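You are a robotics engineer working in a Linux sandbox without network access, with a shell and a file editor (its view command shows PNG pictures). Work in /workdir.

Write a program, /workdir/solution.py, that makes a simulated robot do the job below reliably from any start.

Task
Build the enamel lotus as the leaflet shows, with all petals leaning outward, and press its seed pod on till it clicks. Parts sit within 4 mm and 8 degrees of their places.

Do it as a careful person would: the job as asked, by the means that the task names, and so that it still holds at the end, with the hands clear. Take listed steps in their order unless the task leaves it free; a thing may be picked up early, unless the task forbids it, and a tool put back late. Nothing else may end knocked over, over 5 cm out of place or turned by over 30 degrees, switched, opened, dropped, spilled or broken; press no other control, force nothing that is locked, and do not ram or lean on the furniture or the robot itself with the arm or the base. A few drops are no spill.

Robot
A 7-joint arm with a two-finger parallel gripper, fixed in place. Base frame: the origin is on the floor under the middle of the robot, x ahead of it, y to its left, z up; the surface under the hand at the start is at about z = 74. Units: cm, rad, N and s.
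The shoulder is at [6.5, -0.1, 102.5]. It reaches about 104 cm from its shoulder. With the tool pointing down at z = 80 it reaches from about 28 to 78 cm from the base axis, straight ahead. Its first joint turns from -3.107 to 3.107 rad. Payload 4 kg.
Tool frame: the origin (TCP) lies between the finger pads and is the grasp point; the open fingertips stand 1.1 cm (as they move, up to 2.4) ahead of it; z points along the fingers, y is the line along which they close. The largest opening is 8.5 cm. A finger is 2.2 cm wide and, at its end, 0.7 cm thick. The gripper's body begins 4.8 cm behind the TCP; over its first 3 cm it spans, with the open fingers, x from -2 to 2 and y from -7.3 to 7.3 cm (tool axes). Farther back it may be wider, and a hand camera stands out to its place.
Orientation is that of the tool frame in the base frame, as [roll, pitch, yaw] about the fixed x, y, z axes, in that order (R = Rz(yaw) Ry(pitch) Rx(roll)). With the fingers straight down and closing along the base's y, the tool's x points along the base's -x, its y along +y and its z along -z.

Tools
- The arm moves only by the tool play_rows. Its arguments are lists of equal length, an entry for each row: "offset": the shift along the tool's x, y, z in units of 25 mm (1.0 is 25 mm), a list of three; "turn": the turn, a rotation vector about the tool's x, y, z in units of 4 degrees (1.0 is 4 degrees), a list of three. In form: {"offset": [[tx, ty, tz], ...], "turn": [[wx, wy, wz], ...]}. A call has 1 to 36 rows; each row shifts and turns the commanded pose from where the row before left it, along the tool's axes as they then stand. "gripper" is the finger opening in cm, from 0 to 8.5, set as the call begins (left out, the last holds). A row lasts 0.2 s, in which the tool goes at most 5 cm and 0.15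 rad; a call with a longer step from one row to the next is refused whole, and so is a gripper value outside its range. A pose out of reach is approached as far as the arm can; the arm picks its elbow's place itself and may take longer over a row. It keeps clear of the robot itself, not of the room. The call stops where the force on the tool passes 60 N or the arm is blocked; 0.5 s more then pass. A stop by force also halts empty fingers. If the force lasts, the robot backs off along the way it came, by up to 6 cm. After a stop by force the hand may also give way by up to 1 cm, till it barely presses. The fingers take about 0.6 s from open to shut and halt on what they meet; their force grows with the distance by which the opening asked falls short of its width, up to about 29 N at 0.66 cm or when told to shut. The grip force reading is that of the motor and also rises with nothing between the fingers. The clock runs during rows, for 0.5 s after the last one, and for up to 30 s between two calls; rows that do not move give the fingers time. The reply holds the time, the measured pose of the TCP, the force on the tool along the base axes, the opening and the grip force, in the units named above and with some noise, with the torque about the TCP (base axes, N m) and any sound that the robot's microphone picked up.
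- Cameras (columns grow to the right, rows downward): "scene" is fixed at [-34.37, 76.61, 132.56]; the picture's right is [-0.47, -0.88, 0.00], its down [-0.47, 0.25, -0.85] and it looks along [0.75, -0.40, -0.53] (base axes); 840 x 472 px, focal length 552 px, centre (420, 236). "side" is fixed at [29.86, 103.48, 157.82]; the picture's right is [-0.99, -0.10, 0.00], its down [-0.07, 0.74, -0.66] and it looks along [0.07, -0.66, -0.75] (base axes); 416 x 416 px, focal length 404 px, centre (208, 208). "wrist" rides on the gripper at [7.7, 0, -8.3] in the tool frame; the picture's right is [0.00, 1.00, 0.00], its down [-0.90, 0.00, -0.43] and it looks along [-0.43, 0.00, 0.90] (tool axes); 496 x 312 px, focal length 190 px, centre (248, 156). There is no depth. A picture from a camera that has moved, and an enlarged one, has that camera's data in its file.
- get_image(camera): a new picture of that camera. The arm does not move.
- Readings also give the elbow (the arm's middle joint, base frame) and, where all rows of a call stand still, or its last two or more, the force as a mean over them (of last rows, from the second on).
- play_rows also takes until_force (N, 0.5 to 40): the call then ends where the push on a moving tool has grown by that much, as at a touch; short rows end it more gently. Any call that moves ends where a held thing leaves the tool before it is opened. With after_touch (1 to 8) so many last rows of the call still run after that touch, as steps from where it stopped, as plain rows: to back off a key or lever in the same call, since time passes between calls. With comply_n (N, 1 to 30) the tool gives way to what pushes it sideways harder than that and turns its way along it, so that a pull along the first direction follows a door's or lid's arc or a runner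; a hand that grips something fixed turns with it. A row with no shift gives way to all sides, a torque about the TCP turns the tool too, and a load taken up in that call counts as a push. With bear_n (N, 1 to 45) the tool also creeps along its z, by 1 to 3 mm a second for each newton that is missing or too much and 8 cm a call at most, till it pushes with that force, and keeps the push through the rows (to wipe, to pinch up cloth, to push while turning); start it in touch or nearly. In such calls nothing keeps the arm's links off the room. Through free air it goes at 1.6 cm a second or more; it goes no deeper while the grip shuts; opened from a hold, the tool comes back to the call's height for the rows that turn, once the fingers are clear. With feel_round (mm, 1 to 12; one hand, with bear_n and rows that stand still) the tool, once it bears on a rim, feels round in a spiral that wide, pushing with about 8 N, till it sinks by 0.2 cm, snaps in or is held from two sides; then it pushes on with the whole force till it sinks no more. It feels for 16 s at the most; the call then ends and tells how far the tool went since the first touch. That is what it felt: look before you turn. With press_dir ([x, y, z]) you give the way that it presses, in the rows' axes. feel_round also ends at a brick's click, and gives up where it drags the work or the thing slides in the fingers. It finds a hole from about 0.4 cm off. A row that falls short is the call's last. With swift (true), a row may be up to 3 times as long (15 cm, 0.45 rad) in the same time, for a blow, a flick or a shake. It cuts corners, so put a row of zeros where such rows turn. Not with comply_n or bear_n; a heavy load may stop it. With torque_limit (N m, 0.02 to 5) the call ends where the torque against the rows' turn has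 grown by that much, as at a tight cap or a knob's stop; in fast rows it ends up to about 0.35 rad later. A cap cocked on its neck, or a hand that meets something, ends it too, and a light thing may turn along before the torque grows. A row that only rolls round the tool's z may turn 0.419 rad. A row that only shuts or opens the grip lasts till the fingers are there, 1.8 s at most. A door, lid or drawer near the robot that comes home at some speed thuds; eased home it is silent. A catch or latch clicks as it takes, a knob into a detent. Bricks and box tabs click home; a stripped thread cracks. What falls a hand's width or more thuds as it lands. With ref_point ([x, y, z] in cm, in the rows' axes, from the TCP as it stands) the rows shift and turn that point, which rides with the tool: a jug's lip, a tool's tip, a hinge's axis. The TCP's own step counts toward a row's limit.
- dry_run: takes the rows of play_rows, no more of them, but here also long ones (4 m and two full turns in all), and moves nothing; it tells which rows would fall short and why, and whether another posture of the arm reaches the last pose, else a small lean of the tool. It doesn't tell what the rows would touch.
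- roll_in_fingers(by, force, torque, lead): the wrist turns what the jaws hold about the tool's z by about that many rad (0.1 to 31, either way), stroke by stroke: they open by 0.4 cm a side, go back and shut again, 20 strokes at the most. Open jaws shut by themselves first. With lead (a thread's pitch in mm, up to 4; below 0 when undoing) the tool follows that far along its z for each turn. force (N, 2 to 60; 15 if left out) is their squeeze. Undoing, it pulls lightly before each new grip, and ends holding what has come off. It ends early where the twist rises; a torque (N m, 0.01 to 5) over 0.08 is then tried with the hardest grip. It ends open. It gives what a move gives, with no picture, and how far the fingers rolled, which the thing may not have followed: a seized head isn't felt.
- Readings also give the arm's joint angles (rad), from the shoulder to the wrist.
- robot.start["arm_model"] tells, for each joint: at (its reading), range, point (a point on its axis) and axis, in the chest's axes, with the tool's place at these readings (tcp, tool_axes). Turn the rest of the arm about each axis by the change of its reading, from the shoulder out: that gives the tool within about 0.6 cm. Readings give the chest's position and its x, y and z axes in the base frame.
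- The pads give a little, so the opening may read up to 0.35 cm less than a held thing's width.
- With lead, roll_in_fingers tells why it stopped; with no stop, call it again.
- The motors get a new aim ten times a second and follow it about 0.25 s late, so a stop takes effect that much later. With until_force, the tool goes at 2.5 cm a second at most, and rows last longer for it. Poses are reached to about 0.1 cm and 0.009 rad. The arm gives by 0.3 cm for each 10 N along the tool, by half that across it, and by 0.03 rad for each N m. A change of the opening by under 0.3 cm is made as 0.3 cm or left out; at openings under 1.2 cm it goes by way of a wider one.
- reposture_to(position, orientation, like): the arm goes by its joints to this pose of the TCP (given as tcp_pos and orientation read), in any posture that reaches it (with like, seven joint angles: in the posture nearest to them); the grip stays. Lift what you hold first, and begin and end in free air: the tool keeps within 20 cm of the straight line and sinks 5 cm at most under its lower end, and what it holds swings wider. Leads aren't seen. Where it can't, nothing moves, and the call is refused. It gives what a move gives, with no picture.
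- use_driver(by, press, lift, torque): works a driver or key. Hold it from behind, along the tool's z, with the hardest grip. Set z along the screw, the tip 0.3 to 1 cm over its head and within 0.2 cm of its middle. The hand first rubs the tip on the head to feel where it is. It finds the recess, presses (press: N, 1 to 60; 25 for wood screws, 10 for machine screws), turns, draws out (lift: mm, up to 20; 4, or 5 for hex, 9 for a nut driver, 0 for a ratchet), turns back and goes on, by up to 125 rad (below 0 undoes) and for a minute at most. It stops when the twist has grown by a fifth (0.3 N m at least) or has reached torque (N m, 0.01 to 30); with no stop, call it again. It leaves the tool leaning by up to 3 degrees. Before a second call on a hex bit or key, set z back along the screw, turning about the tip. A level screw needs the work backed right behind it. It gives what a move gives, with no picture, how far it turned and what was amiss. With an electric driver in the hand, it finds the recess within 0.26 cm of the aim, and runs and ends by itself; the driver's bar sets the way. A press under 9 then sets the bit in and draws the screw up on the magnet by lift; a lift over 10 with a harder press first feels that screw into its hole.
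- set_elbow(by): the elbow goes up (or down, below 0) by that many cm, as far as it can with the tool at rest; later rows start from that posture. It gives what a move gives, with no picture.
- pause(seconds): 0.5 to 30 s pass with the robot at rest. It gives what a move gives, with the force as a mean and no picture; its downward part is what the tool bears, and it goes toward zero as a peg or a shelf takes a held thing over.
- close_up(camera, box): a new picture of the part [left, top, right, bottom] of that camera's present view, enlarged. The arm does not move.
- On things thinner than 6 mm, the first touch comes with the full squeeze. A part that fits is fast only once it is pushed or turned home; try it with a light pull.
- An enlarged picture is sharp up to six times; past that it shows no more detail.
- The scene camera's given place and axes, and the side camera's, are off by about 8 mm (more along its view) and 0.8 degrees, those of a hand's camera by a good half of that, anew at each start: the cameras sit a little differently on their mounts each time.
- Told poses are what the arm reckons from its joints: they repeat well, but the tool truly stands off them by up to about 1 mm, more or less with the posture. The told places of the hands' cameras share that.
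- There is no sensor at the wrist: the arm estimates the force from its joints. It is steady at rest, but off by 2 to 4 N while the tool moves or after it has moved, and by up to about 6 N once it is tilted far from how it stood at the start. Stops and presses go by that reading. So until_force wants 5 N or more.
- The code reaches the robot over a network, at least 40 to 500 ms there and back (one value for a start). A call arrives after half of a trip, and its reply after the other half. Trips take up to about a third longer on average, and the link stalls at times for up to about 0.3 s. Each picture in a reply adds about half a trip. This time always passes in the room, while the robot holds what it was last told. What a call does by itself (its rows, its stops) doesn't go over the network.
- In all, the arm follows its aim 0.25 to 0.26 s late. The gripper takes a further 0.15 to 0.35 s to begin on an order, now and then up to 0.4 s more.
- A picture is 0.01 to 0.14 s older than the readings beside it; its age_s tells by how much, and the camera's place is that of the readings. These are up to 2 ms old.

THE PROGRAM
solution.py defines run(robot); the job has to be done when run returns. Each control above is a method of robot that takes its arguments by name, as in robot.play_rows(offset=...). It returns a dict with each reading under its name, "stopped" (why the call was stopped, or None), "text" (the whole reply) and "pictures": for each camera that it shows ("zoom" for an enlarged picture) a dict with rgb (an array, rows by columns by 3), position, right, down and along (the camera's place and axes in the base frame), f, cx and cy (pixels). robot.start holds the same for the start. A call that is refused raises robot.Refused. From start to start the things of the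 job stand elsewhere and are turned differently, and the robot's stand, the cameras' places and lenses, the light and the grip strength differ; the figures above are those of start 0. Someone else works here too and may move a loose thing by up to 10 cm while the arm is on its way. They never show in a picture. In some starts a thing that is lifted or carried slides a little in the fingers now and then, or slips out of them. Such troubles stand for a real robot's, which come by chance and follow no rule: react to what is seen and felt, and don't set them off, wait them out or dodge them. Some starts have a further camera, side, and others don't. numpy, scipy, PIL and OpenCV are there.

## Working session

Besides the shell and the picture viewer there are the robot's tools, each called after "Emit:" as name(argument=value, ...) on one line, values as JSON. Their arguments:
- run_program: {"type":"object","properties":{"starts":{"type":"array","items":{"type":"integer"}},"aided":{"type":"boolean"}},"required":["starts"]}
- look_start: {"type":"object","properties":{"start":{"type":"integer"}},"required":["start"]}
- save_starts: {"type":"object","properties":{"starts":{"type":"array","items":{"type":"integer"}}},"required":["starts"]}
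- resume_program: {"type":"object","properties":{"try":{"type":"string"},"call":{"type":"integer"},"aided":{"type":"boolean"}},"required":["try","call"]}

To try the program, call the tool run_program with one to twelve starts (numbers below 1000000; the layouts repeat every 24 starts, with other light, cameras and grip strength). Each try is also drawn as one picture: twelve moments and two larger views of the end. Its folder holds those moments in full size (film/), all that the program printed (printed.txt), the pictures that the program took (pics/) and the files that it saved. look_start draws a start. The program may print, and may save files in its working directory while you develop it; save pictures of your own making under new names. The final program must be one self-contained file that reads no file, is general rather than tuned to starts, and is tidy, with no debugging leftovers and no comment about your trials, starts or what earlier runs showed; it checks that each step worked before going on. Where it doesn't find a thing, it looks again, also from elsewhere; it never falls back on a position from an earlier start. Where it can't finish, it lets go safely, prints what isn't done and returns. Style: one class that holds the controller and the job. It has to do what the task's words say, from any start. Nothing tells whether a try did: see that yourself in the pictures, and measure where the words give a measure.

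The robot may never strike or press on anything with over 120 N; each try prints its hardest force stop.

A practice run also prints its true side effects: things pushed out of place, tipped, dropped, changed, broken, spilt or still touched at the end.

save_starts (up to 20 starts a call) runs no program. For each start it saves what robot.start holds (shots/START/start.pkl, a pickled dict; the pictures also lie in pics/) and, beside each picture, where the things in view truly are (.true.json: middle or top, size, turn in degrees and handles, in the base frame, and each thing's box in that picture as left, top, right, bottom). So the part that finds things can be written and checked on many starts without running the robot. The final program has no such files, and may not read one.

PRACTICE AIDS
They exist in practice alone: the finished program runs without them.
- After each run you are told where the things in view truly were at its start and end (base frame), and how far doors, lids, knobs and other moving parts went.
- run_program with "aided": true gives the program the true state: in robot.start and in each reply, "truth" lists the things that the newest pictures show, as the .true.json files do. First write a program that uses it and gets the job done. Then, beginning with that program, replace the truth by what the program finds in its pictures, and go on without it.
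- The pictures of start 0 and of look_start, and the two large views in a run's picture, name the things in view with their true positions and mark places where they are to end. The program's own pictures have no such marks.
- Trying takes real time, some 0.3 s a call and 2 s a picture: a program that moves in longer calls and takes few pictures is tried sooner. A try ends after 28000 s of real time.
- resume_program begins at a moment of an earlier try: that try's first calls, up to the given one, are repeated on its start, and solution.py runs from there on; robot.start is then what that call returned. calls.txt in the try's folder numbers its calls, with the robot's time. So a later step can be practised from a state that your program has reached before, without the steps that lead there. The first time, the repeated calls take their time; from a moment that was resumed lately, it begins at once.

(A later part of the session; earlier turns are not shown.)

```bash
cd /workdir; cat dev/p1.py dev/p2.py
```

```text
"""Builds the enamel lotus: five large petals, five small petals, then the seed pod.

All lengths are in cm. Poses are 4 x 4 matrices in the base frame unless said otherwise.
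"""
from functools import lru_cache
from itertools import product
from types import SimpleNamespace as Record

import cv2
import numpy as np
from scipy.interpolate import CubicSpline
from scipy.ndimage import gaussian_filter1d
from scipy.optimize import least_squares
from scipy.spatial import cKDTree
from scipy.spatial.transform import Rotation

rad = np.radians
UP = np.array([0.0, 0.0, 1.0])


# ---------------------------------------------------------------- geometry

def unit(v):
    v = np.asarray(v, float)
    return v / np.maximum(np.linalg.norm(v, axis=-1, keepdims=True), 1e-12)


def rot(vector):
    return cv2.Rodrigues(np.asarray(vector, float))[0]


def rot_vector(R):
    return Rotation.from_matrix(R).as_rotvec()


def pose(R=np.eye(3), p=(0, 0, 0)):
    T = np.eye(4)
    T[:3, :3], T[:3, 3] = R, p
    return T


def flat_pose(p, yaw):
    return pose(rot([0, 0, yaw]), p)


def inverse(T):
    return pose(T[:3, :3].T, -T[:3, :3].T @ T[:3, 3])


def apply(T, points):
    return np.asarray(points) @ T[:3, :3].T + T[:3, 3]


def shifted(T, by):
    return pose(T[:3, :3], T[:3, 3] + by)


def angle_between(a, b):
    return float(np.arccos(np.clip(unit(a) @ unit(b), -1, 1)))


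def turn_between(A, B):
    return float(np.linalg.norm(rot_vector(A[:3, :3].T @ B[:3, :3])))


def heading(v):
    return float(np.arctan2(v[1], v[0]))


def level(angle):
    return np.array([np.cos(angle), np.sin(angle), 0.0])


def grid(*axes):
    return np.stack(np.meshgrid(*axes, indexing="ij"), -1).reshape(-1, len(axes))


def box_points(low, high, step):
    return grid(*[np.linspace(a, b, int(np.ceil((b - a) / step)) + 1) for a, b in zip(low, high)])


# ---------------------------------------------------------------- the parts

# A petal's frame sits under its collar, z up the tab, x the way the blade leans. Its rim, middle
# zone and yellow heart are each given along the blade: (from, to, half widths, heights).
PETAL_SHAPES = {
    "large": dict(lean=46.4, borders=[
        (0.550, 6.917,
         [0.701, 1.211, 1.661, 2.049, 2.360, 2.568, 2.654, 2.599, 2.407, 2.078, 1.640, 1.085, 0.325],
         [-0.030, -0.055, -0.005, 0.090, 0.199, 0.291, 0.341, 0.338, 0.277, 0.182, 0.091, 0.041, 0.068]),
        (1.285, 5.070,
         [0.805, 1.043, 1.232, 1.333, 1.330, 1.216, 0.989, 0.644, 0.151],
         [-0.071, -0.075, -0.091, -0.116, -0.147, -0.180, -0.212, -0.240, -0.260]),
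        (0.600, 2.826,
         [0.470, 0.539, 0.660, 0.707, 0.641, 0.472, 0.189],
         [0.049, -0.023, -0.091, -0.155, -0.215, -0.272, -0.324]),
    ]),
    "small": dict(lean=22.7, borders=[
        (0.550, 6.585,
         [0.617, 0.967, 1.326, 1.632, 1.873, 2.041, 2.107, 2.066, 1.916, 1.653, 1.308, 0.876, 0.275],
         [-0.006, -0.066, -0.058, -0.005, 0.069, 0.140, 0.190, 0.215, 0.215, 0.204, 0.206, 0.242, 0.335]),
        (1.220, 4.866,
         [0.653, 0.845, 0.994, 1.073, 1.075, 0.985, 0.800, 0.523, 0.108],
         [-0.029, -0.047, -0.065, -0.079, -0.090, -0.095, -0.092, -0.081, -0.059]),
        (0.600, 2.682,
         [0.363, 0.401, 0.516, 0.561, 0.508, 0.385, 0.171],
         [0.071, 0.010, -0.046, -0.096, -0.140, -0.179, -0.212]),
    ]),
}
# The pod's frame sits under its ferrule, z toward the seeds. Its profile lists (z, radius).
POD_PROFILE = np.array([(0, 0), (0, 1.1), (1.28, 1.08), (2.65, 1.585), (4.26, 1.585), (4.42, 1.53),
                        (4.56, 1.2), (4.56, 0)])
SEEDS = 4.54 * UP + np.array([0 * UP] + [0.945 * level(a) for a in rad(np.arange(0, 360, 60))])
SEED_RADIUS = 0.245
# The tab and the collar, as rectangles (half x, half y, z) from below.
TAB_RINGS = ((0.13, 0.38, -1.42), (0.25, 0.5, -1.19), (0.25, 0.5, 0.0))
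COLLAR_RINGS = ((0.39, 0.67, 0.02), (0.39, 0.67, 0.39))
RIM_RADIUS, RIM_FOOT, BLADE_THICKNESS = 0.132, 0.88, 0.2
TAB_LENGTH = 1.4
TAB_END = -TAB_LENGTH * UP
TABLE_HEIGHT = 74.0
NAMES = {"large": "large petal", "small": "small petal", "pod": "seed pod"}
WANTED = {"large": 5, "small": 5, "pod": 1}
PLATE_HEIGHT, PLATE_RADIUS, PEG_HEIGHT = 7.8, 5.71, 1.3
SLOT_RING = {"large": (4.6, 0.0), "small": (2.7, rad(36))}
FELT_HEIGHT, RACK_HEIGHT, BOARD_HALF = 0.9, 2.5, 12.0
RACKS = [((-10.5, -9.65), (10.5, -7.35)), ((-10.5, 0.35), (2.0, 2.65))]
RACK_SLOTS = [(-8.6, -8.5), (0.0, -8.5), (8.6, -8.5), (-8.6, 1.5), (0.0, 1.5)]


def petal_model(lean, borders):
    """The painted borders of a petal, the points of its body and the place to hold it."""
    s, c = np.sin(rad(lean)), np.cos(rad(lean))
    blade = pose(np.array([[s, 0, -c], [0, 1, 0], [c, 0, s]]), [0.025, 0, 0.35])
    curves = []
    for (first, last, widths, heights), count in zip(borders, (44, 26, 14)):
        u = np.linspace(first, last, count)
        spline = CubicSpline(np.linspace(first, last, len(widths)), np.c_[widths, heights])
        curves.append(np.c_[u, spline(u)])

    def terms(p):
        u, v = p[:, 0], p[:, 1] ** 2
        return np.c_[u ** 0, u, u ** 2, u ** 3, v, v * u, v * u ** 2]

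    known = np.vstack(curves)
    surface = np.linalg.lstsq(terms(known), known[:, 2], rcond=None)[0]
    rows = []
    for zone, curve in enumerate(curves):
        for side in (1, -1):
            p = curve * [1, side, 1]
            along = unit(np.gradient(p, axis=0))
            slope = [(terms(p + d) - terms(p)) @ surface / 0.01 for d in 0.01 * np.eye(3)[:2]]
            out = side * unit(np.cross(np.c_[-slope[0], -slope[1], np.ones(len(p))], along))
            rows.append((p, along, out, side * np.cross(along, out), np.full(len(p), zone)))
    p, along, out, face, zone = (np.concatenate(column) for column in zip(*rows))
    rim = curves[0]
    inside = grid(np.arange(0.2, rim[-1, 0], 0.35), np.arange(-2.8, 2.81, 0.35), [0.0])
    inside = inside[np.abs(inside[:, 1]) < np.interp(inside[:, 0], rim[:, 0], rim[:, 1]) - 0.15]
    inside[:, 2] = terms(inside) @ surface - 0.08
    stem = np.vstack([box_points((-0.15, -0.4, -1.3), (0.15, 0.4, 0), 0.4),
                      box_points((-0.3, -0.58, 0.1), (0.3, 0.58, 0.32), 0.4)])
    widest = rim[rim[:, 1].argmax()]
    R = blade[:3, :3]
    return Record(
        points=apply(blade, p), along=along @ R.T, out=out @ R.T, face=face @ R.T, zone=zone,
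        body=np.vstack([apply(blade, p[zone == 0][::2]), apply(blade, inside), stem]),
        waist=apply(blade, widest * [1, 0, 1]), width=2 * widest[1], blade=blade,
        heart=apply(blade, [1.75, 0, -0.15]), middle=apply(blade, [3.4, 0, -0.25]))


def pod_model():
    rings = [(z, np.interp(z, *POD_PROFILE[1:-1].T)) for z in np.linspace(0, POD_PROFILE[-1, 0], 12)]
    body = [r * level(a) + z * UP for z, r in rings + [(4.56, 0.6)] for a in rad(np.arange(0, 360, 18))]
    return Record(body=np.array(body), waist=3.45 * UP, width=2 * POD_PROFILE[:, 1].max(), middle=2.6 * UP)


PETALS = {kind: petal_model(**shape) for kind, shape in PETAL_SHAPES.items()}
MODELS = {**PETALS, "pod": pod_model()}


def slot_poses(kind):
    """Where petals of this kind sit, in the frame of the stand's plate."""
    radius, first = SLOT_RING[kind]
    return [flat_pose(radius * level(a), a) for a in first + rad(72) * np.arange(5)]


# A petal leans out by its slot's play.
SAG = pose(rot([0, 0.055, 0]), [0.06, 0, 0.02])
# Where each part comes to rest on the plate, in the leaflet's order.
SEATS = {(kind, k): slot @ SAG for kind in PETALS for k, slot in enumerate(slot_poses(kind))}
SEATS["pod", 0] = pose()


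# ---------------------------------------------------------------- the hand and the arm

WRIST_BACK, UPPER_ARM, FOREARM = 30.95, 42.08, 31.43
WIDE_OPEN, BACK_OFF = 8.5, 6.0
SHOULDER_TURN = 2.0  # Farther round, the upper arm comes to the robot's own mast.

# The wrist camera's nominal place in the tool frame.
WRIST_CAMERA = pose(rot([0, -0.4444, 0]) @ rot([0, 0, np.pi / 2]), [7.668, 0, -8.29])


def fingertip(opening):
    """How far the fingertips stand ahead of the TCP."""
    return np.sqrt(5.75 ** 2 - (opening / 2 - 0.57) ** 2) - 3.3


@lru_cache(maxsize=None)
def hand_boxes(opening, shut):
    """Boxes round the hand, in the tool frame, as it closes from `opening` to `shut`.

    The two pads come first, then the rest of the fingers and the palm, then what lies behind.
    """
    inner, outer = shut / 2, opening / 2
    tip, back = fingertip(shut), fingertip(opening)
    boxes = []

    def box(x, y, z):
        low, high = np.sort([x, y, z], axis=1).T
        boxes.append((pose(p=(low + high) / 2), (high - low) / 2))

    def link(a, b, half_width):
        along = unit([0, *np.subtract(b, a)])
        frame = pose(np.c_[[1, 0, 0], np.cross(along, [1, 0, 0]), along], [0, *np.add(a, b) / 2])
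        boxes.append((frame, np.array([half_width, 0.65, np.linalg.norm(np.subtract(b, a)) / 2 + 0.5])))

    for s in (1, -1):
        box((-1.1, 1.1), (s * inner, s * (outer + 0.72)), (back - 3.75, tip))
    for s in (1, -1):
        box((-0.8, 0.8), (s * (outer + 0.6), s * (outer + 1.35)), (back - 3.75, tip - 0.65))
    for s in (1, -1):
        box((-1.45, 1.45), (s * (inner + 0.1), s * (outer + 1.6)), (back - 5.3, tip - 3.6))
    for s in (1, -1):
        link((s * (outer + 2.7), back - 5.0), (s * (5.8 + 0.1 * opening), -6.6 - 0.28 * opening), 1.5)
        link((s * (outer + 0.8), back - 4.6), (s * 1.3, -7.7), 1.95)
    box((-1.9, 1.9), (-4.3, 4.3), (-10.5, -5.0))
    box((-3.9, 3.9), (-3.9, 3.9), (-17, -10.3))
    box((-4.6, 4.6), (-4.6, 4.6), (-26, -17))
    box((-5, 5), (-5, 5), (-36, -26))
    box((-5.5, -3), (-1.8, 1.8), (-12.4, -8.5))
    box((3.5, 10.4), (-1.6, 1.6), (-13, -8.3))
    box((3, 8.2), (-4.6, 4.6), (-17.2, -13.8))
    frames, halves = (np.array(column) for column in zip(*boxes))
    corners = np.vstack([apply(f, grid(*[(-1, 1)] * 3) * h) for f, h in boxes])
    return Record(axes=frames[:, :3, :3], centres=frames[:, None, :3, 3], halves=halves[:, None], corners=corners)


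@lru_cache(maxsize=None)
def finger_boxes(opening, shut):
    """The same for the fingers' ends alone."""
    hand = hand_boxes(opening, shut)
    return Record(axes=hand.axes[:6], centres=hand.centres[:6], halves=hand.halves[:6], corners=hand.corners[:48])


def box_distances(hand, points):
    """Distance of each point (tool frame) from each of the hand's boxes; below 0 inside."""
    beyond = np.abs((points - hand.centres) @ hand.axes) - hand.halves
    return np.linalg.norm(np.maximum(beyond, 0), axis=2) + np.minimum(beyond.max(2), 0)


def behind_fingers(hand, eye, points):
    """Which points (tool frame) the fingers or the palm hide from the eye."""
    axes, centres, halves = hand.axes[:11], hand.centres[:11], hand.halves[:11]
    start, way = (eye - centres) @ axes, (points - eye) @ axes + 1e-9
    first, second = (-halves - start) / way, (halves - start) / way
    enter, leave = np.minimum(first, second).max(2), np.maximum(first, second).min(2)
    return ((enter < leave) & (enter < 0.98) & (leave > 0)).any(0)


def tool_pose(reading):
    return pose(Rotation.from_euler("xyz", reading["orientation"]).as_matrix(), reading["tcp_pos"])


def arm_chain(start):
    model = start["arm_model"]
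    chest = pose(np.array(start["chest axes"]).T, start["chest position"])
    tool = pose(Rotation.from_matrix(np.array(model["tool_axes"]).T).as_matrix(), model["tcp"])
    points = apply(chest, model["point"])
    limits = np.array(model["range"])
    limits[0] = limits[0].clip(-SHOULDER_TURN, SHOULDER_TURN)
    return Record(at=np.array(model["at"]), limits=limits, points=points, tool=chest @ tool,
                  axes=unit(model["axis"]) @ chest[:3, :3].T, shoulder=np.r_[points[0, :2], points[1, 2]])


def forward(chain, q):
    """The tool's pose, and the joints' points and axes, at these joint angles."""
    R, shift, points, axes = np.eye(3), np.zeros(3), [], []
    for point, axis, angle in zip(chain.points, chain.axes, q - chain.at):
        points.append(R @ point + shift)
        axes.append(R @ axis)
        R = R @ rot(axis * angle)
        shift = points[-1] - R @ point
    return pose(R, shift) @ chain.tool, np.array(points), np.array(axes)


def solve_arm(chain, T, q, margin=0.06):
    """Joint angles near `q` that reach the pose, or None."""
    low, high = chain.limits.T + [[margin], [-margin]]
    q = np.clip(q, low, high)
    for _ in range(40):
        reached, points, axes = forward(chain, q)
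        error = np.r_[T[:3, 3] - reached[:3, 3], 30 * rot_vector(T[:3, :3] @ reached[:3, :3].T)]
        if np.linalg.norm(error) < 0.05:
            return q
        J = np.vstack([np.cross(axes, reached[:3, 3] - points).T, 30 * axes.T])
        for _ in range(2):
            step = J.T @ np.linalg.solve(J @ J.T + 2 * np.eye(6), error)
            J[:, ((q <= low) & (step < 0)) | ((q >= high) & (step > 0))] = 0
        q = np.clip(q + step * min(1, 0.3 / np.abs(step).max()), low, high)
    return None


def plain_posture(chain, T):
    """Rough joint angles for a pose with the elbow on top, or None where it is out of reach."""
    wrist = T[:3, 3] - WRIST_BACK * T[:3, 2] - chain.shoulder
    out, distance = np.hypot(*wrist[:2]), np.linalg.norm(wrist)
    if out < 20 or not 28 < distance < 72:
        return None
    elbow = np.arccos((distance ** 2 - UPPER_ARM ** 2 - FOREARM ** 2) / (2 * UPPER_ARM * FOREARM))
    lean = np.arctan2(out, wrist[2]) - np.arctan2(FOREARM * np.sin(elbow), UPPER_ARM + FOREARM * np.cos(elbow))
    R = (rot([0, 0, heading(wrist)]) @ rot([0, lean + elbow, 0])).T @ T[:3, :3]
    bend = np.arccos(np.clip(R[2, 2], -1, 1))
    if bend > 1.85:
        return None
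    side = 1 if R[0, 2] > -0.25 * abs(R[1, 2]) else -1
    twist = -heading(side * R[:, 2]) * min(1, bend / 0.7)
    R = (rot([0, 0, -twist]) @ rot([0, side * bend, 0])).T @ R
    return np.array([heading(wrist), lean, 0, elbow, twist, side * bend, -heading(-R[:, 0])])


def posture_along(chain, path):
    """Joint angles at the first pose of a path from which the arm can follow all of it, or None."""
    q = plain_posture(chain, path[-1])
    for T in path[::-1]:
        q = None if q is None else solve_arm(chain, T, q, margin=0.22)
    return None if q is None or abs(q[2]) > 0.9 else q


def looking_pose(target, distance, side, slant, spin, above=0.28):
    """The tool's pose that puts the camera `distance` from the target.

    The camera stands toward the heading `side`, `slant` off the vertical. The picture's down points
    toward the heading `spin`, and the target shows `above` (rad) over its middle, clear of the fingers.
    """
    along = -np.sin(slant) * level(side) - np.cos(slant) * UP
    right = unit(np.cross(level(spin), along))
    camera = pose(np.c_[right, np.cross(along, right), along] @ rot([-above, 0, 0]), target - distance * along)
    return camera @ inverse(WRIST_CAMERA)
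```

```bash
cd /workdir; cat dev/c1.py dev/p6.py
```

```text
# ---------------------------------------------------------------- the controller and the job

class LotusBuilder:
    """Finds the stand and the parts, and builds the lotus. A setback is raised as RuntimeError."""

    def __init__(self, robot):
        self.robot = robot
        self.chain = arm_chain(robot.start)
        self.reading = robot.start
        self.aim = tool_pose(robot.start)
        self.settled = True
        self.random = np.random.default_rng(1)
        self.mount, self.camera_places = np.eye(4), []
        self.table = TABLE_HEIGHT
        self.plate = self.leaflet = self.top = self.held = None
        self.boards, self.parts, self.failed_grasps, self.drags = [], [], [], []
        self.flower, self.flower_in_doubt, self.clicked = set(), False, False

    # ------------------------------------------------------------ moving

    @property
    def tool(self):
        return tool_pose(self.reading)

    @property
    def hand(self):
        opening = float(np.clip(round(self.reading["grip_width"], 1), 0, WIDE_OPEN))
        return hand_boxes(opening, opening)

    @property
    def down(self):
        """Straight down, in the tool's axes."""
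        return (-self.aim[2, :3]).tolist()

    @property
    def heard_click(self):
        return any(sound in str(self.reading.get("heard")) for sound in ("snap", "click"))

    def play(self, offsets, turns, **options):
        self.reading = self.robot.play_rows(offset=offsets, turn=turns, **options)
        self.settled = False

    def move(self, target, step=3.0, **options):
        """Goes straight to a pose. Tells whether it got there without a stop."""
        start = self.aim
        turn, shift = rot_vector(start[:3, :3].T @ target[:3, :3]), target[:3, 3] - start[:3, 3]
        count = int(np.clip(np.ceil(max(np.linalg.norm(shift) / step, np.linalg.norm(turn) / 0.1)), 1, 36))
        offsets = [((start[:3, :3] @ rot(turn * k / count)).T @ shift / count / 2.5).tolist() for k in range(count)]
        self.play(offsets, [(turn / count / rad(4)).tolist()] * count, **options)
        arrived = (not self.reading["stopped"] and np.linalg.norm(self.tool[:3, 3] - target[:3, 3]) < 0.7
                   and turn_between(self.tool, target) < 0.05)
        self.aim = target if arrived else self.tool
        return arrived

    def stay(self, rows, **options):
        self.play([[0, 0, 0]] * rows, [[0, 0, 0]] * rows, **options)

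    def grip(self, opening):
        self.stay(5, gripper=float(opening))
        return self.reading["grip_width"]

    def rest(self):
        """Lets the arm come to rest, and takes its pose for the commanded one where the two have parted."""
        if not self.settled:
            self.reading = self.robot.pause(seconds=0.6)
            self.settled = True
            if np.linalg.norm(self.tool[:3, 3] - self.aim[:3, 3]) > 0.1 or turn_between(self.tool, self.aim) > 0.012:
                self.aim = self.tool

    def extent(self, T):
        """Points round the hand and what it holds."""
        held = [apply(self.held.grip, MODELS[self.held.kind].body[::6])] if self.held else []
        return apply(T, np.vstack([self.hand.corners, *held]))

    def headroom(self, T):
        """How far the hand, and what it holds, stays above all that may stand on the table."""
        points = self.extent(T)
        roof = np.full(len(points), self.table + 10.0)
        if self.plate is not None:
            roof[self.from_stand(points) < 17] = self.table + 15.5
        return (points[:, 2] - roof).min()

    def clearance(self, T):
        return min(self.headroom(T), self.room_clearance(self.extent(T)) - 2)

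    def from_edge(self, points):
        """How far inside the table's near edge and ends each point lies."""
        x, y, _ = apply(inverse(self.top.frame), points).T
        return np.min([y, x - self.top.ends[0], self.top.ends[1] - x], axis=0)

    def room_clearance(self, points):
        """How far the points stay from the leaflet and from the walls round the table."""
        if self.top is None:
            return np.inf
        along = apply(inverse(self.top.frame), points)[:, 0]
        return min(leaflet_distance(self.leaflet, points).min() - 1.0,
                   along.min() - self.top.ends[0], self.top.ends[1] - along.max())

    def raised(self, T, rise):
        """A pose higher up, and nearer the robot where the arm would not reach that."""
        wrist = T[:3, 3] + rise * UP - WRIST_BACK * T[:3, 2] - self.chain.shoulder
        return shifted(T, rise * UP - max(0, np.linalg.norm(wrist) - 70) * 1.1 * level(heading(wrist)))

    def lifted(self, T):
        """The pose raised till the arm can travel from it."""
        for _ in range(8):
            missing = 1.0 - self.headroom(T)
            if missing < 0.05:
                break
            T = self.raised(T, min(missing, 3))
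        return T

    def hub(self, q):
        """A posture over the table's near side, facing the same way as `q`."""
        return np.array([q[0], 0.35, 0, 1.45, 0, 1.3, np.clip(q[4] + q[6], -2.6, 2.6)])

    def low_route(self, here, there):
        """Postures from one to another that keep the hand low, on an arc round the arm's foot."""
        ends = [forward(self.chain, q)[0][:3, 3] - self.chain.shoulder for q in (here, there)]
        count = int(np.abs(there - here).max() / 0.9) + 3
        arc = np.linspace(*[(heading(p), np.hypot(*p[:2]), p[2]) for p in ends], count)
        route = []
        for q, (bearing, out, height) in zip(np.linspace(here, there, count)[1:-1], arc[1:-1]):
            place = self.chain.shoulder + out * level(bearing) + (height + 1.5) * UP
            exact = solve_arm(self.chain, self.lifted(pose(forward(self.chain, q)[0][:3, :3], place)), q)
            route.append(q if exact is None else exact)
        return route + [there]

    def route(self, here, there):
        """The postures on a way that is clear of everything and carries a part low over the table."""
        best = None
        for route in ([there], self.low_route(here, there), [self.hub((here + there) / 2), there],
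                      [self.hub(here), self.hub(there), there]):
            steps = [forward(self.chain, q)[0] for a, b in zip([here] + route, route)
                     for q in np.linspace(a, b, int(np.abs(b - a).max() / 0.08) + 2)[1:]]
            fault = 10 * max(0, -0.5 - min(map(self.clearance, steps)))
            if self.held:
                places = np.array(steps)[:, :3, 3]
                inside = self.from_edge(places)
                fault += max(0, min(8, inside[0] - 1, inside[-1] - 1) - inside.min())
                fault += 0.3 * max(0, places[:, 2].max() - places[[0, -1], 2].max() - 6)
            if best is None or fault < best.fault:
                best = Record(route=route, fault=fault)
            if fault == 0:
                break
        return best.route

    def travel(self, target, posture):
        """Goes by the joints, clear of everything, to a pose in free air."""
        if self.headroom(self.aim) < 0.5:
            self.move(self.lifted(self.aim))
        exact = solve_arm(self.chain, target, posture)
        posture = posture if exact is None else exact
        for q in self.route(np.array(self.reading["joint angles"]), posture)[:-1]:
            self.reposture(forward(self.chain, q)[0], q)
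        self.reposture(target, posture)

    def reposture(self, target, posture, splits=2):
        """One move by the joints. If refused it is halved, and at last left to the arm's own choice."""
        like = {"like": [float(angle) for angle in posture]} if splits >= 0 else {}
        try:
            self.reading = self.robot.reposture_to(
                position=target[:3, 3].tolist(),
                orientation=Rotation.from_matrix(target[:3, :3]).as_euler("xyz").tolist(), **like)
        except self.robot.Refused as refusal:
            if splits < 0:
                raise RuntimeError(f"no way to a pose: {refusal}") from None
            if splits > 0:
                halfway = (np.array(self.reading["joint angles"]) + posture) / 2
                self.reposture(forward(self.chain, halfway)[0], halfway, splits - 1)
            self.reposture(target, posture, splits - 1)
        self.settled = False
        if self.reading["stopped"] or np.linalg.norm(self.tool[:3, 3] - target[:3, 3]) > 1.0:
            self.aim = self.tool
            raise RuntimeError("the arm was stopped on its way")
        self.aim = target

    # ------------------------------------------------------------ looking

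    def look(self, point=None, half=None):
        """A wrist picture: the whole view, or enlarged to `half` cm above and below a point."""
        self.rest()
        if point is None:
            picture = self.robot.get_image(camera="wrist")["pictures"]["wrist"]
        else:
            lens = self.robot.start["pictures"]["wrist"]
            size = np.array(lens["rgb"].shape[1::-1])
            local = apply(inverse(self.tool @ WRIST_CAMERA @ self.mount), point)
            depth = max(local[2], 2.0)
            reach = size / 2 * np.clip(2 * lens["f"] * half / depth / size[1], 1 / 6, 0.95)
            middle = np.clip(lens["f"] * local[:2] / depth + [lens["cx"], lens["cy"]], reach, size - reach)
            box = np.r_[middle - reach, middle + reach].round().astype(int).tolist()
            picture = self.robot.close_up(camera="wrist", box=box)["pictures"]["zoom"]
        self.camera_places.append(apply(inverse(self.tool), picture["position"]))
        return make_view(picture, self.mount, self.hand, np.mean(self.camera_places, axis=0))

    def stand_off(self, target, distance, side, slant, spin, above=0.28):
        """Takes the camera to look at a point, as nearly as it can in the way asked. Tells whether it could.

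        `side` and `spin` count from the heading toward the robot.
        """
        toward = heading(self.chain.shoulder - target)
        changes = grid(*[0.15 * np.arange(-4, 5)] * 2, [0.0, 0.25, 0.5])
        for change in changes[np.argsort(np.linalg.norm(changes, axis=1), kind="stable")]:
            lean = slant * level(toward + side) + change[0] * level(toward) + change[1] * level(toward + np.pi / 2)
            T = looking_pose(target, distance, heading(lean), np.linalg.norm(lean),
                             toward + spin * (1 - 2 * change[2]), above)
            posture = posture_along(self.chain, [T]) if self.clearance(T) > -0.5 else None
            if posture is not None:
                self.travel(T, posture)
                return True
        return False

    # ------------------------------------------------------------ finding the stand

    def sight_plate(self, centre):
        """Looks closely at the plate near `centre`; gives the view and the plate's pose, or None."""
        view = self.look(centre, 10)
        plate, share = fit_outline([view], match_slots(view, centre), STAND_OUTLINE, FINE[:3] * 2 + FINE, UPRIGHT)
        return (view, plate) if share > 0.5 else None

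    def find_stand(self):
        middle = np.r_[self.chain.shoulder[:2] + [45, 0], self.table + PLATE_HEIGHT]
        views = [make_view(picture) for picture in self.robot.start["pictures"].values()]
        for bearing in (0, 0.7, -0.7, 1.4, -1.4, None):
            for centre in green_discs(views, middle, 80):
                if self.stand_off(centre, 34, 0, 0.1, 0):
                    for disc in green_discs([self.look()], centre, 16)[:1]:
                        sighting = self.sight_plate(disc)
                        if sighting:
                            self.plate = sighting[1]
                            return
            if bearing is not None:
                self.stand_off(np.r_[self.chain.shoulder[:2], self.table] + 52 * level(bearing), 48, 0, 0.2, 0)
                views = [self.look()]
        raise RuntimeError("the stand was not found")

    def calibrate(self):
        """Learns the wrist camera's mount, and the table's height, from the stand's slots."""
        for _ in range(3):
            self.find_stand()
            sightings = []
            for distance, side, slant, spin in ((23, 0, 0.3, 0), (23, -1.2, 0.1, -1.3), (40, -1.2, 0.2, -1.6),
                                                (23, 0.6, 0.45, -2.5), (23, 3.1, 0.2, 0), (23, -0.6, 0.45, 2.5),
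                                                (40, 1.2, 0.2, 1.6), (23, 1.2, 0.1, 1.3)):
                if self.stand_off(self.plate[:3, 3], distance, side, slant, spin, above=0.05):
                    sightings.append(self.sight_plate(self.plate[:3, 3]))
            sightings = [sighting for sighting in sightings if sighting]
            if len(sightings) >= 5:
                mount, plate, miss = solve_mount(sightings, self.reading["grip_width"])
                if miss < 0.06:
                    self.mount, self.plate, self.table = mount, plate, plate[2, 3] - PLATE_HEIGHT
                    return
        raise RuntimeError("the wrist camera could not be calibrated on the stand")

    # ------------------------------------------------------------ finding the rest

    def survey_room(self):
        """Finds the table's edges, the leaflet and the two boards. Gives the views that it took."""
        foot = np.r_[self.chain.shoulder[:2], self.table]
        stand = self.plate[:3, 3] - PLATE_HEIGHT * UP
        views = []
        for spread in (0.55, 0.9, 0.3):
            for bearing, reach, distance, slant, above in ((spread, 68, 54, 0.22, 0.2), (0, 68, 54, 0.22, 0.2),
                                                           (0, 85, 60, 0.6, 0.1), (-spread, 68, 54, 0.22, 0.2)):
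                if self.stand_off(foot + reach * level(heading(stand - foot) + bearing), distance, 0, slant, 0, above):
                    views.append(self.look())
            top = find_table(views, stand)
            along, inward, yaw = top.frame[:3, 0], top.frame[:3, 1], heading(top.frame[:, 0])
            leaflet, likeness = find_leaflet(views, stand + 35 * inward, yaw)
            boards = [fit_outline(views, find_board(views, stand + side * 30 * along + 5 * inward, 22, yaw)[0],
                                  BOARD_OUTLINE, (1.2, 1.0) + COARSE[:5], ON_TABLE) for side in (-1, 1)]
            if likeness > 0.5 and min(share for _, share in boards) > 0.5:
                self.top, self.leaflet, self.boards = top, leaflet, [T for T, _ in boards]
                return views
        raise RuntimeError("the boards and the leaflet were not all found")

    def views_round(self, centre, half):
        """Views of a place from three sides, enlarged to `half` cm round it."""
        return [self.look(centre, half) for side, spin in ((-1.9, -1.2), (0, 0), (1.9, 1.2))
                if self.stand_off(centre, 19 + half, side, 0.4, spin)]


# ---------------------------------------------------------------- planning holds and places

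REST_PITCH = {"large": rad(51.5), "small": rad(71), "pod": rad(78)}
# Ways to let a part go on the table: pitch and roll from its rest (degrees), and the gap under it.
RELEASES = ((0, 0, 0.05), (0, 0, 0.7), (0, 25, 0.3), (0, -25, 0.3), (30, 0, 0.1), (-25, 0, 0.1),
            (60, 0, 0.1), (-45, 0, 0.1), (0, 60, 0.3), (0, -60, 0.3), (80, 0, 0.1))
BODY_RADIUS, PAD_HALF, JAW_GAP, RELEASE_GAP = 0.1, 1.1, 0.9, 0.5
DRAG_LENGTH, LEAST_EASE, PATIENCE = 3.5, -0.5, 40
NUDGES = ((0, 0), (0, 0), (0.16, 0), (-0.16, 0), (0, 0.14), (0, -0.14), (0.34, 0), (-0.34, 0))
DETOUR = {"stand": 0.0, "rack": 0.45, "end": 0.45, "table": 0.9}


def outline_points(low, high, z):
    points = box_points((*low, z), (*high, z), 0.3)
    return points[(np.isclose(points[:, :2], low) | np.isclose(points[:, :2], high)).any(1)]


BOARD_POINTS = np.vstack([outline_points((-BOARD_HALF,) * 2, (BOARD_HALF,) * 2, FELT_HEIGHT - BODY_RADIUS)]
                         + [outline_points(low, high, RACK_HEIGHT - BODY_RADIUS) for low, high in RACKS])
STAND_POINTS = np.array([5.9 * level(a) - z * UP for a in rad(np.arange(0, 360, 6)) for z in np.arange(0.1, 7.5)]
                        + [0.3 * level(a) + z * UP for a in rad(np.arange(0, 360, 60)) for z in (0.4, 0.8, 1.2)])


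def laid_down(kind):
    """Poses over the origin in which a part may be let go, each with a cost.

    From all but the last, which is a petal's rest on its face, it comes to lie face up.
    """
    m, rest = MODELS[kind], REST_PITCH[kind]
    ways = [(pitch, roll, drop, 0.2 * drop + 0.01 * (abs(pitch) + abs(roll))) for pitch, roll, drop in RELEASES
            if kind != "pod" or (roll == 0 and abs(pitch) <= 30)]
    found = []
    for pitch, roll, drop, cost in ways + [(175, 0, 0.1, 2.2)] * (kind in PETALS):
        R = rot([rad(roll), 0, 0]) @ rot([0, rest + rad(pitch), 0])
        lowest = (m.body @ R.T)[:, 2].min() - BODY_RADIUS * (kind != "pod")
        found.append((pose(R, -R @ m.middle * [1, 1, 0] + (drop - lowest) * UP), cost))
    return found


def in_plain_view(kind, grip, shut):
    """Whether the camera can measure a part held like this: a petal not by its collar, nor edge on."""
    if kind == "pod":
        return True
    sight = unit(WRIST_CAMERA[:3, 3] - apply(grip, PETALS[kind].middle))
    return shut > 2.2 and abs(sight @ grip[:3, :3] @ PETALS[kind].blade[:3, 2]) > 0.4


@lru_cache(maxsize=None)
def holds(kind):
    """The ways to hold a part, with the fingertips level with the two places that they are to press."""
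    m = MODELS[kind]
    if kind == "pod":
        families = [(m.waist, m.width, UP, range(0, 121, 10), range(-180, 180, 10), (0,), 0.0),
                    (m.waist - 0.6 * UP, m.width, UP, range(130, 181, 10), range(-180, 180, 10), (0,), 0.0)]
    else:
        flat = round(np.degrees(REST_PITCH[kind]), -1)
        families = [(m.waist, m.width, m.blade[:3, 0], range(-180, 180, 10), (0, 7, -7, 15, -15, 25, -25), (0, 0.45, -0.45, 0.75), 0.0),
                    (0.2 * UP, 1.36, m.blade[:3, 0], flat + np.arange(-180, 180, 15), (0, 12, -12, 25, -25), (0.8, -0.8), 0.25)]
    found = []
    for centre, width, axis, pitches, rolls, offsets, cost in families:
        for pitch, roll, offset in grid(rad(pitches), rad(rolls), offsets):
            R = rot(axis * roll) @ rot([0, np.pi - pitch, 0])
            across = R[:, 1] if kind == "pod" else np.array([0.0, 1.0, 0.0])
            contacts = (np.outer([0.5, -0.5], width * across) @ R) + [offset, 0, 0]
            found.append(Record(R=R, tips=centre - offset * R[:, 0], contacts=contacts, width=width, pitch=pitch,
                                cost=cost + (0 if kind == "pod" else 0.6 * abs(roll)),
                                wings=m.body[np.abs(m.body[:, 1]) > width / 2 + 0.2]))
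    return found


def firmness(contacts, depth):
    """How well the pads cover the places that they press, with the fingertips `depth` beyond them."""
    inside = min((depth - contacts[:, 2]).min(), (PAD_HALF + 0.2 - np.abs(contacts[:, 0])).min())
    return min(inside, 0.5 + 0.5 * (inside - 0.5), 0.75)
```

```bash
cd /workdir; cat dev/c2.py
```

```text
    # ------------------------------------------------------------ planning

    def floor(self, points, margin=0.0):
        """The height of the table, board, rack or plate under each point; `margin` widens the last three."""
        heights = np.full(len(points), self.table)
        for board in self.boards:
            local = apply(inverse(board), points)
            on_felt = np.abs(local[:, :2]).max(1) < BOARD_HALF + margin
            heights += np.where(in_rack(local, margin), RACK_HEIGHT, FELT_HEIGHT * on_felt)
        return heights + PLATE_HEIGHT * (self.from_stand(points) < PLATE_RADIUS + margin)

    def from_stand(self, points):
        return np.linalg.norm(points[..., :2] - self.plate[:2, 3], axis=-1)

    def rack_slots(self, board):
        return [board @ flat_pose((x, y, RACK_HEIGHT), side * np.pi / 2) for x, y in RACK_SLOTS for side in (1, -1)]

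    def settle(self, part, way=UP):
        """Shifts a part's measured pose along `way` till it rests on what is under it."""
        body, origin = body_points([part]), part.pose[:3, 3]
        slots = [T[:3, 3] for board in self.boards for T in self.rack_slots(board)]
        slot = min(slots, key=lambda p: np.linalg.norm(p - origin))
        if np.linalg.norm(slot - origin) < 0.8 and part.pose[2, 2] > 0.95:
            rise = slot[2] - origin[2]
        else:
            skin = BODY_RADIUS * (part.kind != "pod")
            rise = np.clip(0, *((self.floor(body, margin) - body[:, 2]).max() + skin for margin in (-0.4, 0.2)))
        if -0.55 < rise < 0.8:
            part.pose = shifted(part.pose, rise * way / max(way[2], 0.5))

    def seated_parts(self, but=None):
        return [Record(kind=key[0], pose=self.plate @ SEATS[key]) for key in sorted(self.flower) if key != but]

    def other_points(self, skip=None):
        return body_points([part for part in self.parts if part is not skip] + self.seated_parts())

    def obstacles(self, near, radius, skip=None):
        """Points on the parts, the boards and the stand round a place."""
        points = np.vstack([self.other_points(skip), apply(self.plate, STAND_POINTS),
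                            *(apply(board, BOARD_POINTS) for board in self.boards)])
        return points[np.linalg.norm(points - near, axis=1) < radius]

    def gaps(self, T, hand, points):
        """How far the hand's boxes stay from the points, and how far its corners stay over the floor."""
        corners, local = apply(T, hand.corners), apply(inverse(T), points)
        local = local[((local > hand.corners.min(0) - 1) & (local < hand.corners.max(0) + 1)).all(1)]
        apart = box_distances(hand, local).min(1, initial=1.0) - BODY_RADIUS
        return apart, (corners[:, 2] - self.floor(corners)).reshape(-1, 8).min(1)

    def hand_gap(self, T, hand, points):
        """The least room that the fingers have; below 0 too where the rest of the hand has under 0.5 cm."""
        gaps = np.minimum(*self.gaps(T, hand, points))
        return min(gaps[:4].min(), gaps[4:].min() - 0.5, self.room_clearance(apply(T, hand.corners)) - 2)

    def grasps(self, part, near=None):
        """The ways in which the fingers get at a part, best first; with `near`, those like that tool pose."""
        points = self.obstacles(middle(part), 9, part)
        found = []
        for hold in holds(part.kind):
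            R = part.pose[:3, :3] @ hold.R
            tilt = angle_between(R[:, 2], -UP)
            if tilt > 1.0 or abs(R[2, 1]) > 0.55 or (near is not None and min(
                    angle_between(R[:, 2], near[:3, 2]) + angle_between(sign * R[:, 1], near[:3, 1])
                    for sign in (1, -1)) > 0.4):
                continue
            shut = round(2 * hold.contacts[0, 1], 1)
            hand = finger_boxes(round(shut + JAW_GAP, 1), shut)
            level_with = pose(R, apply(part.pose, hold.tips) - fingertip(shut) * R[:, 2])
            corners = apply(level_with, hand.corners)
            depth = min(1.3, (corners[:, 2] - self.floor(corners) - 0.06).min() / -R[2, 2])
            around = np.vstack([points, apply(part.pose, hold.wings)])
            while firmness(hold.contacts, depth) > 0.15:
                T = shifted(level_with, depth * R[:, 2])
                apart = self.gaps(T, hand, around)[0].min()
                if apart > 0.03:
                    worth = firmness(hold.contacts, depth) - hold.cost - 0.12 * tilt ** 2 + 0.5 * min(apart - 0.3, 0)
                    for turned in (T, T @ flat_pose((0, 0, 0), np.pi)):
                        if near is not None and turn_between(turned, near) > 1:
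                            continue
                        doubt = sum(0.4 * (turn_between(turned, bad) < 0.3) for bad in self.failed_grasps
                                    if np.linalg.norm(bad[:3, 3] - T[:3, 3]) < 1.5)
                        found.append(Record(part=part, tool=turned, shut=shut, worth=worth - doubt,
                                            grip=inverse(turned) @ part.pose))
                    if depth < 0.75 or part.kind == "large":
                        break
                    depth = 0.65
                depth -= 0.15
        return sorted(found, key=lambda grasp: -grasp.worth)

    def grasp_posture(self, grasp):
        """The posture from which the arm can carry out a grasp, or None."""
        T = grasp.tool
        if plain_posture(self.chain, T) is None:
            return None
        hand = hand_boxes(round(grasp.shut + JAW_GAP, 1), grasp.shut)
        points = self.obstacles(T[:3, 3], 45, grasp.part)[::2]
        back = shifted(T, -BACK_OFF * T[:3, 2])
        path = [self.raised(back, 6), back, T, shifted(T, 3 * UP)]
        if min(self.hand_gap(step, hand, points) for step in path + [self.raised(T, 10)]) < 0:
            return None
        return posture_along(self.chain, path)

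    def goals(self, kind, came_to, skip=None):
        """The free places where a part of this kind may go, each with a cost.

        They are on the stand, in a rack, on the table, or, for the pod, on its end on the table.
        Those like the place that it last came to cost more, by varying amounts, so that no try repeats itself.
        """
        spins, body, goals = rad(np.arange(0, 360, 15)), MODELS[kind].body, []

        def add(on, key, poses, costs):
            out = np.linalg.norm(poses[0][:2, 3] - self.chain.shoulder[:2])
            detour = DETOUR[on] + (on != "stand") * 0.01 * max(0, abs(out - 55) - 7)
            points = self.obstacles(poses[0][:3, 3], 48, skip)
            costs = detour + np.array(costs) + (on == came_to) * self.random.uniform(0.8, 1.5, len(poses))
            goals.extend(Record(kind=kind, on=on, key=key, pose=T, points=points, cost=cost)
                         for T, cost in zip(poses, costs))

        if kind == "pod":
            add("stand", (kind, 0), [self.plate @ flat_pose((0, 0, 0), spin) for spin in spins], 0 * spins)
        else:
            for k, slot in enumerate(slot_poses(kind)):
                if (kind, k) not in self.flower:
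                    add("stand", (kind, k), [self.plate @ slot], [0])
            loose = cKDTree(self.other_points(skip))
            for k, board in enumerate(self.boards):
                for T in self.rack_slots(board):
                    if min(loose.query(apply(T, body) + rise * UP)[0].min() for rise in (0, 3)) > 1.5:
                        add("rack", k, [T], [0])
        for spot, cramped in self.free_spots(skip):
            inward = heading(self.chain.shoulder - spot)
            for T, cost in laid_down(kind):
                add("table", None, [flat_pose(spot, inward + spin) @ T for spin in spins[::2]],
                    cost + cramped + 0.1 * np.abs(np.abs(spins[::2] - np.pi) - 2.0))
            if kind == "pod":
                add("end", None, [flat_pose(spot, spin) for spin in spins], cramped + 0 * spins)
        return goals

    def free_spots(self, skip=None):
        """A few level places within easy reach, each with a cost for the room that it lacks round it."""
        spots = apply(self.top.frame, grid(np.arange(self.top.ends[0] + 16, self.top.ends[1] - 16, 1.0),
                                           np.arange(10, 44, 1.0), [0.0]))
        spots[:, 2] = self.floor(spots)
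        points = self.obstacles(spots.mean(0), 200, skip)
        room = [cKDTree(points[points[:, 2] > self.table + height, :2]).query(spots[:, :2])[0] + spare
                for height, spare in ((0, 2.0 * (spots[:, 2] > self.table)), (FELT_HEIGHT, 0))]
        room = np.min([*room, leaflet_distance(self.leaflet, spots) - 8, self.from_stand(spots) - 12], axis=0)
        room[spots[:, 2] > self.table + FELT_HEIGHT + 0.1] = 0
        out = np.linalg.norm(spots[:, :2] - self.chain.shoulder[:2], axis=1)
        worth = np.minimum(room, 7) - 0.1 * np.abs(out - 55) - 0.3 * np.maximum(0, out - 70)
        worth -= 0.15 * np.maximum(0, 20 - self.from_edge(spots))
        found = []
        while len(found) < 3 and (not found or worth.max() > 2):
            k = worth.argmax()
            found.append((spots[k], 0.5 * max(0, 6 - room[k])))
            worth[np.linalg.norm(spots - spots[k], axis=1) < 12] = 0
        return found

    def placing(self, grip, shut, goal, least):
        """What it is worth to put a part held like this at a goal, and the posture for it; None if under `least`."""
        T = goal.pose @ inverse(grip)
        tilt = angle_between(T[:3, 2], -UP)
        worth = -goal.cost - 0.12 * tilt ** 2
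        if goal.on in ("stand", "rack"):
            steepness = unit((T @ WRIST_CAMERA)[:3, 3] - goal.pose[:3, 3])[2]
            worth -= 0.6 * ramp(steepness, 0.7, 0.45)
            if steepness < 0.45 or (goal.kind == "pod" and tilt > 0.2) or not in_plain_view(goal.kind, grip, shut):
                return None
        if worth <= least or tilt > 1.25 or plain_posture(self.chain, T) is None:
            return None
        hand = hand_boxes(round(shut + RELEASE_GAP, 1), shut)
        gap = self.hand_gap(T, hand, goal.points)
        if gap > -0.05:
            gap = min(gap, *(self.hand_gap(shifted(T, rise * UP), hand, goal.points) for rise in (1.2, 3, 7)))
        worth += 0.0 if goal.on == "table" else 1.5 * min(gap - 0.25, 0)
        if gap < (-0.05 if goal.on == "stand" else 0.03) or worth <= least:
            return None
        posture = posture_along(self.chain, [self.raised(T, 10), shifted(T, 3 * UP), T])
        return None if posture is None else Record(goal=goal, worth=worth, posture=posture)

    def best_placing(self, grip, shut, goals, least=-9.0):
        best = None
        for goal in sorted(goals, key=lambda goal: goal.cost):
            if -goal.cost <= least:
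                break
            best = self.placing(grip, shut, goal, least) or best
            least = best.worth if best else least
        return best

    def covered(self, part):
        """Whether another part lies in the way up."""
        others = self.other_points(part)
        body = body_points([part])
        return len(others) and min(cKDTree(others).query(body + rise * UP)[0].min() for rise in (0.8, 1.5, 2.5, 4)) < 0.25

    def plan(self, parts, near=None):
        """The best grasp of one of these parts, with a place to take it to; or None."""
        best = None
        for part in parts:
            goals = self.goals(part.kind, part.came_to, part)
            hindrance = 1.5 * self.covered(part)
            for grasp in self.grasps(part, near):
                least = (best.worth if best else -9.0) + 0.01 - grasp.worth + hindrance
                if least >= 0:
                    break
                posture = self.grasp_posture(grasp)
                placing = None if posture is None else self.best_placing(grasp.grip, grasp.shut, goals, least)
                if placing:
                    best = Record(grasp=grasp, posture=posture, goal=placing.goal, ease=grasp.worth - hindrance,
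                                  worth=grasp.worth + placing.worth - hindrance)
        return best

    def plan_drag(self, part):
        """How the shut fingertips can draw a part into the open: their pose, the posture and the shift; or None."""
        body, spot = body_points([part]), middle(part)
        if self.from_stand(spot) < 11 and spot[2] > self.plate[2, 3]:
            return None
        spot[2] = body[np.linalg.norm(body[:, :2] - spot[:2], axis=1) < 1.3, 2].max() + BODY_RADIUS
        points = self.obstacles(spot, 40, part)
        beside = cKDTree(points[points[:, 2] > body[:, 2].min() + 0.2, :2])
        inward = self.chain.shoulder - spot
        far = np.clip(np.linalg.norm(inward[:2]) - 60, -10, 15) / 7
        inward = heading(inward)

        def worth(way):
            steps = [body + share * DRAG_LENGTH * way for share in (0.2, 0.5, 1.0)]
            room = sum(min(beside.query(step[:, :2])[0].min(), 2.5) for step in steps)
            blocked = sum(np.mean(self.floor(step) > step[:, 2] + 0.1) for step in steps)
            cramped = max(0, 12 - self.room_clearance(steps[-1]))
            tried = sum(max(0, way @ old) ** 4 for place, old in self.drags if np.linalg.norm(place - spot) < 1.5)
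            return room - 30 * blocked - 0.5 * cramped - 3 * tried + far * way @ level(inward)

        way = max((level(angle) for angle in rad(np.arange(0, 360, 15))), key=worth)
        for tilt, side, spin in product((0, 0.25, 0.5, 0.75), (0, 0.8, -0.8, 1.6, -1.6), (0, 0.8, -0.8, 1.6, -1.6)):
            R = rot(tilt * level(inward + side + np.pi / 2)) @ rot([0, 0, inward + spin]) @ rot([0, np.pi, 0])
            T = pose(R, spot - fingertip(0.0) * R[:, 2])
            path = [self.raised(T, 12), shifted(T, BACK_OFF * UP), T, shifted(T, DRAG_LENGTH * way)]
            if min(self.hand_gap(step, hand_boxes(0.0, 0.0), points) for step in path) > -0.15:
                posture = posture_along(self.chain, path)
                if posture is not None:
                    return Record(part=part, spot=spot, tool=T, posture=posture, way=way)
        return None
```

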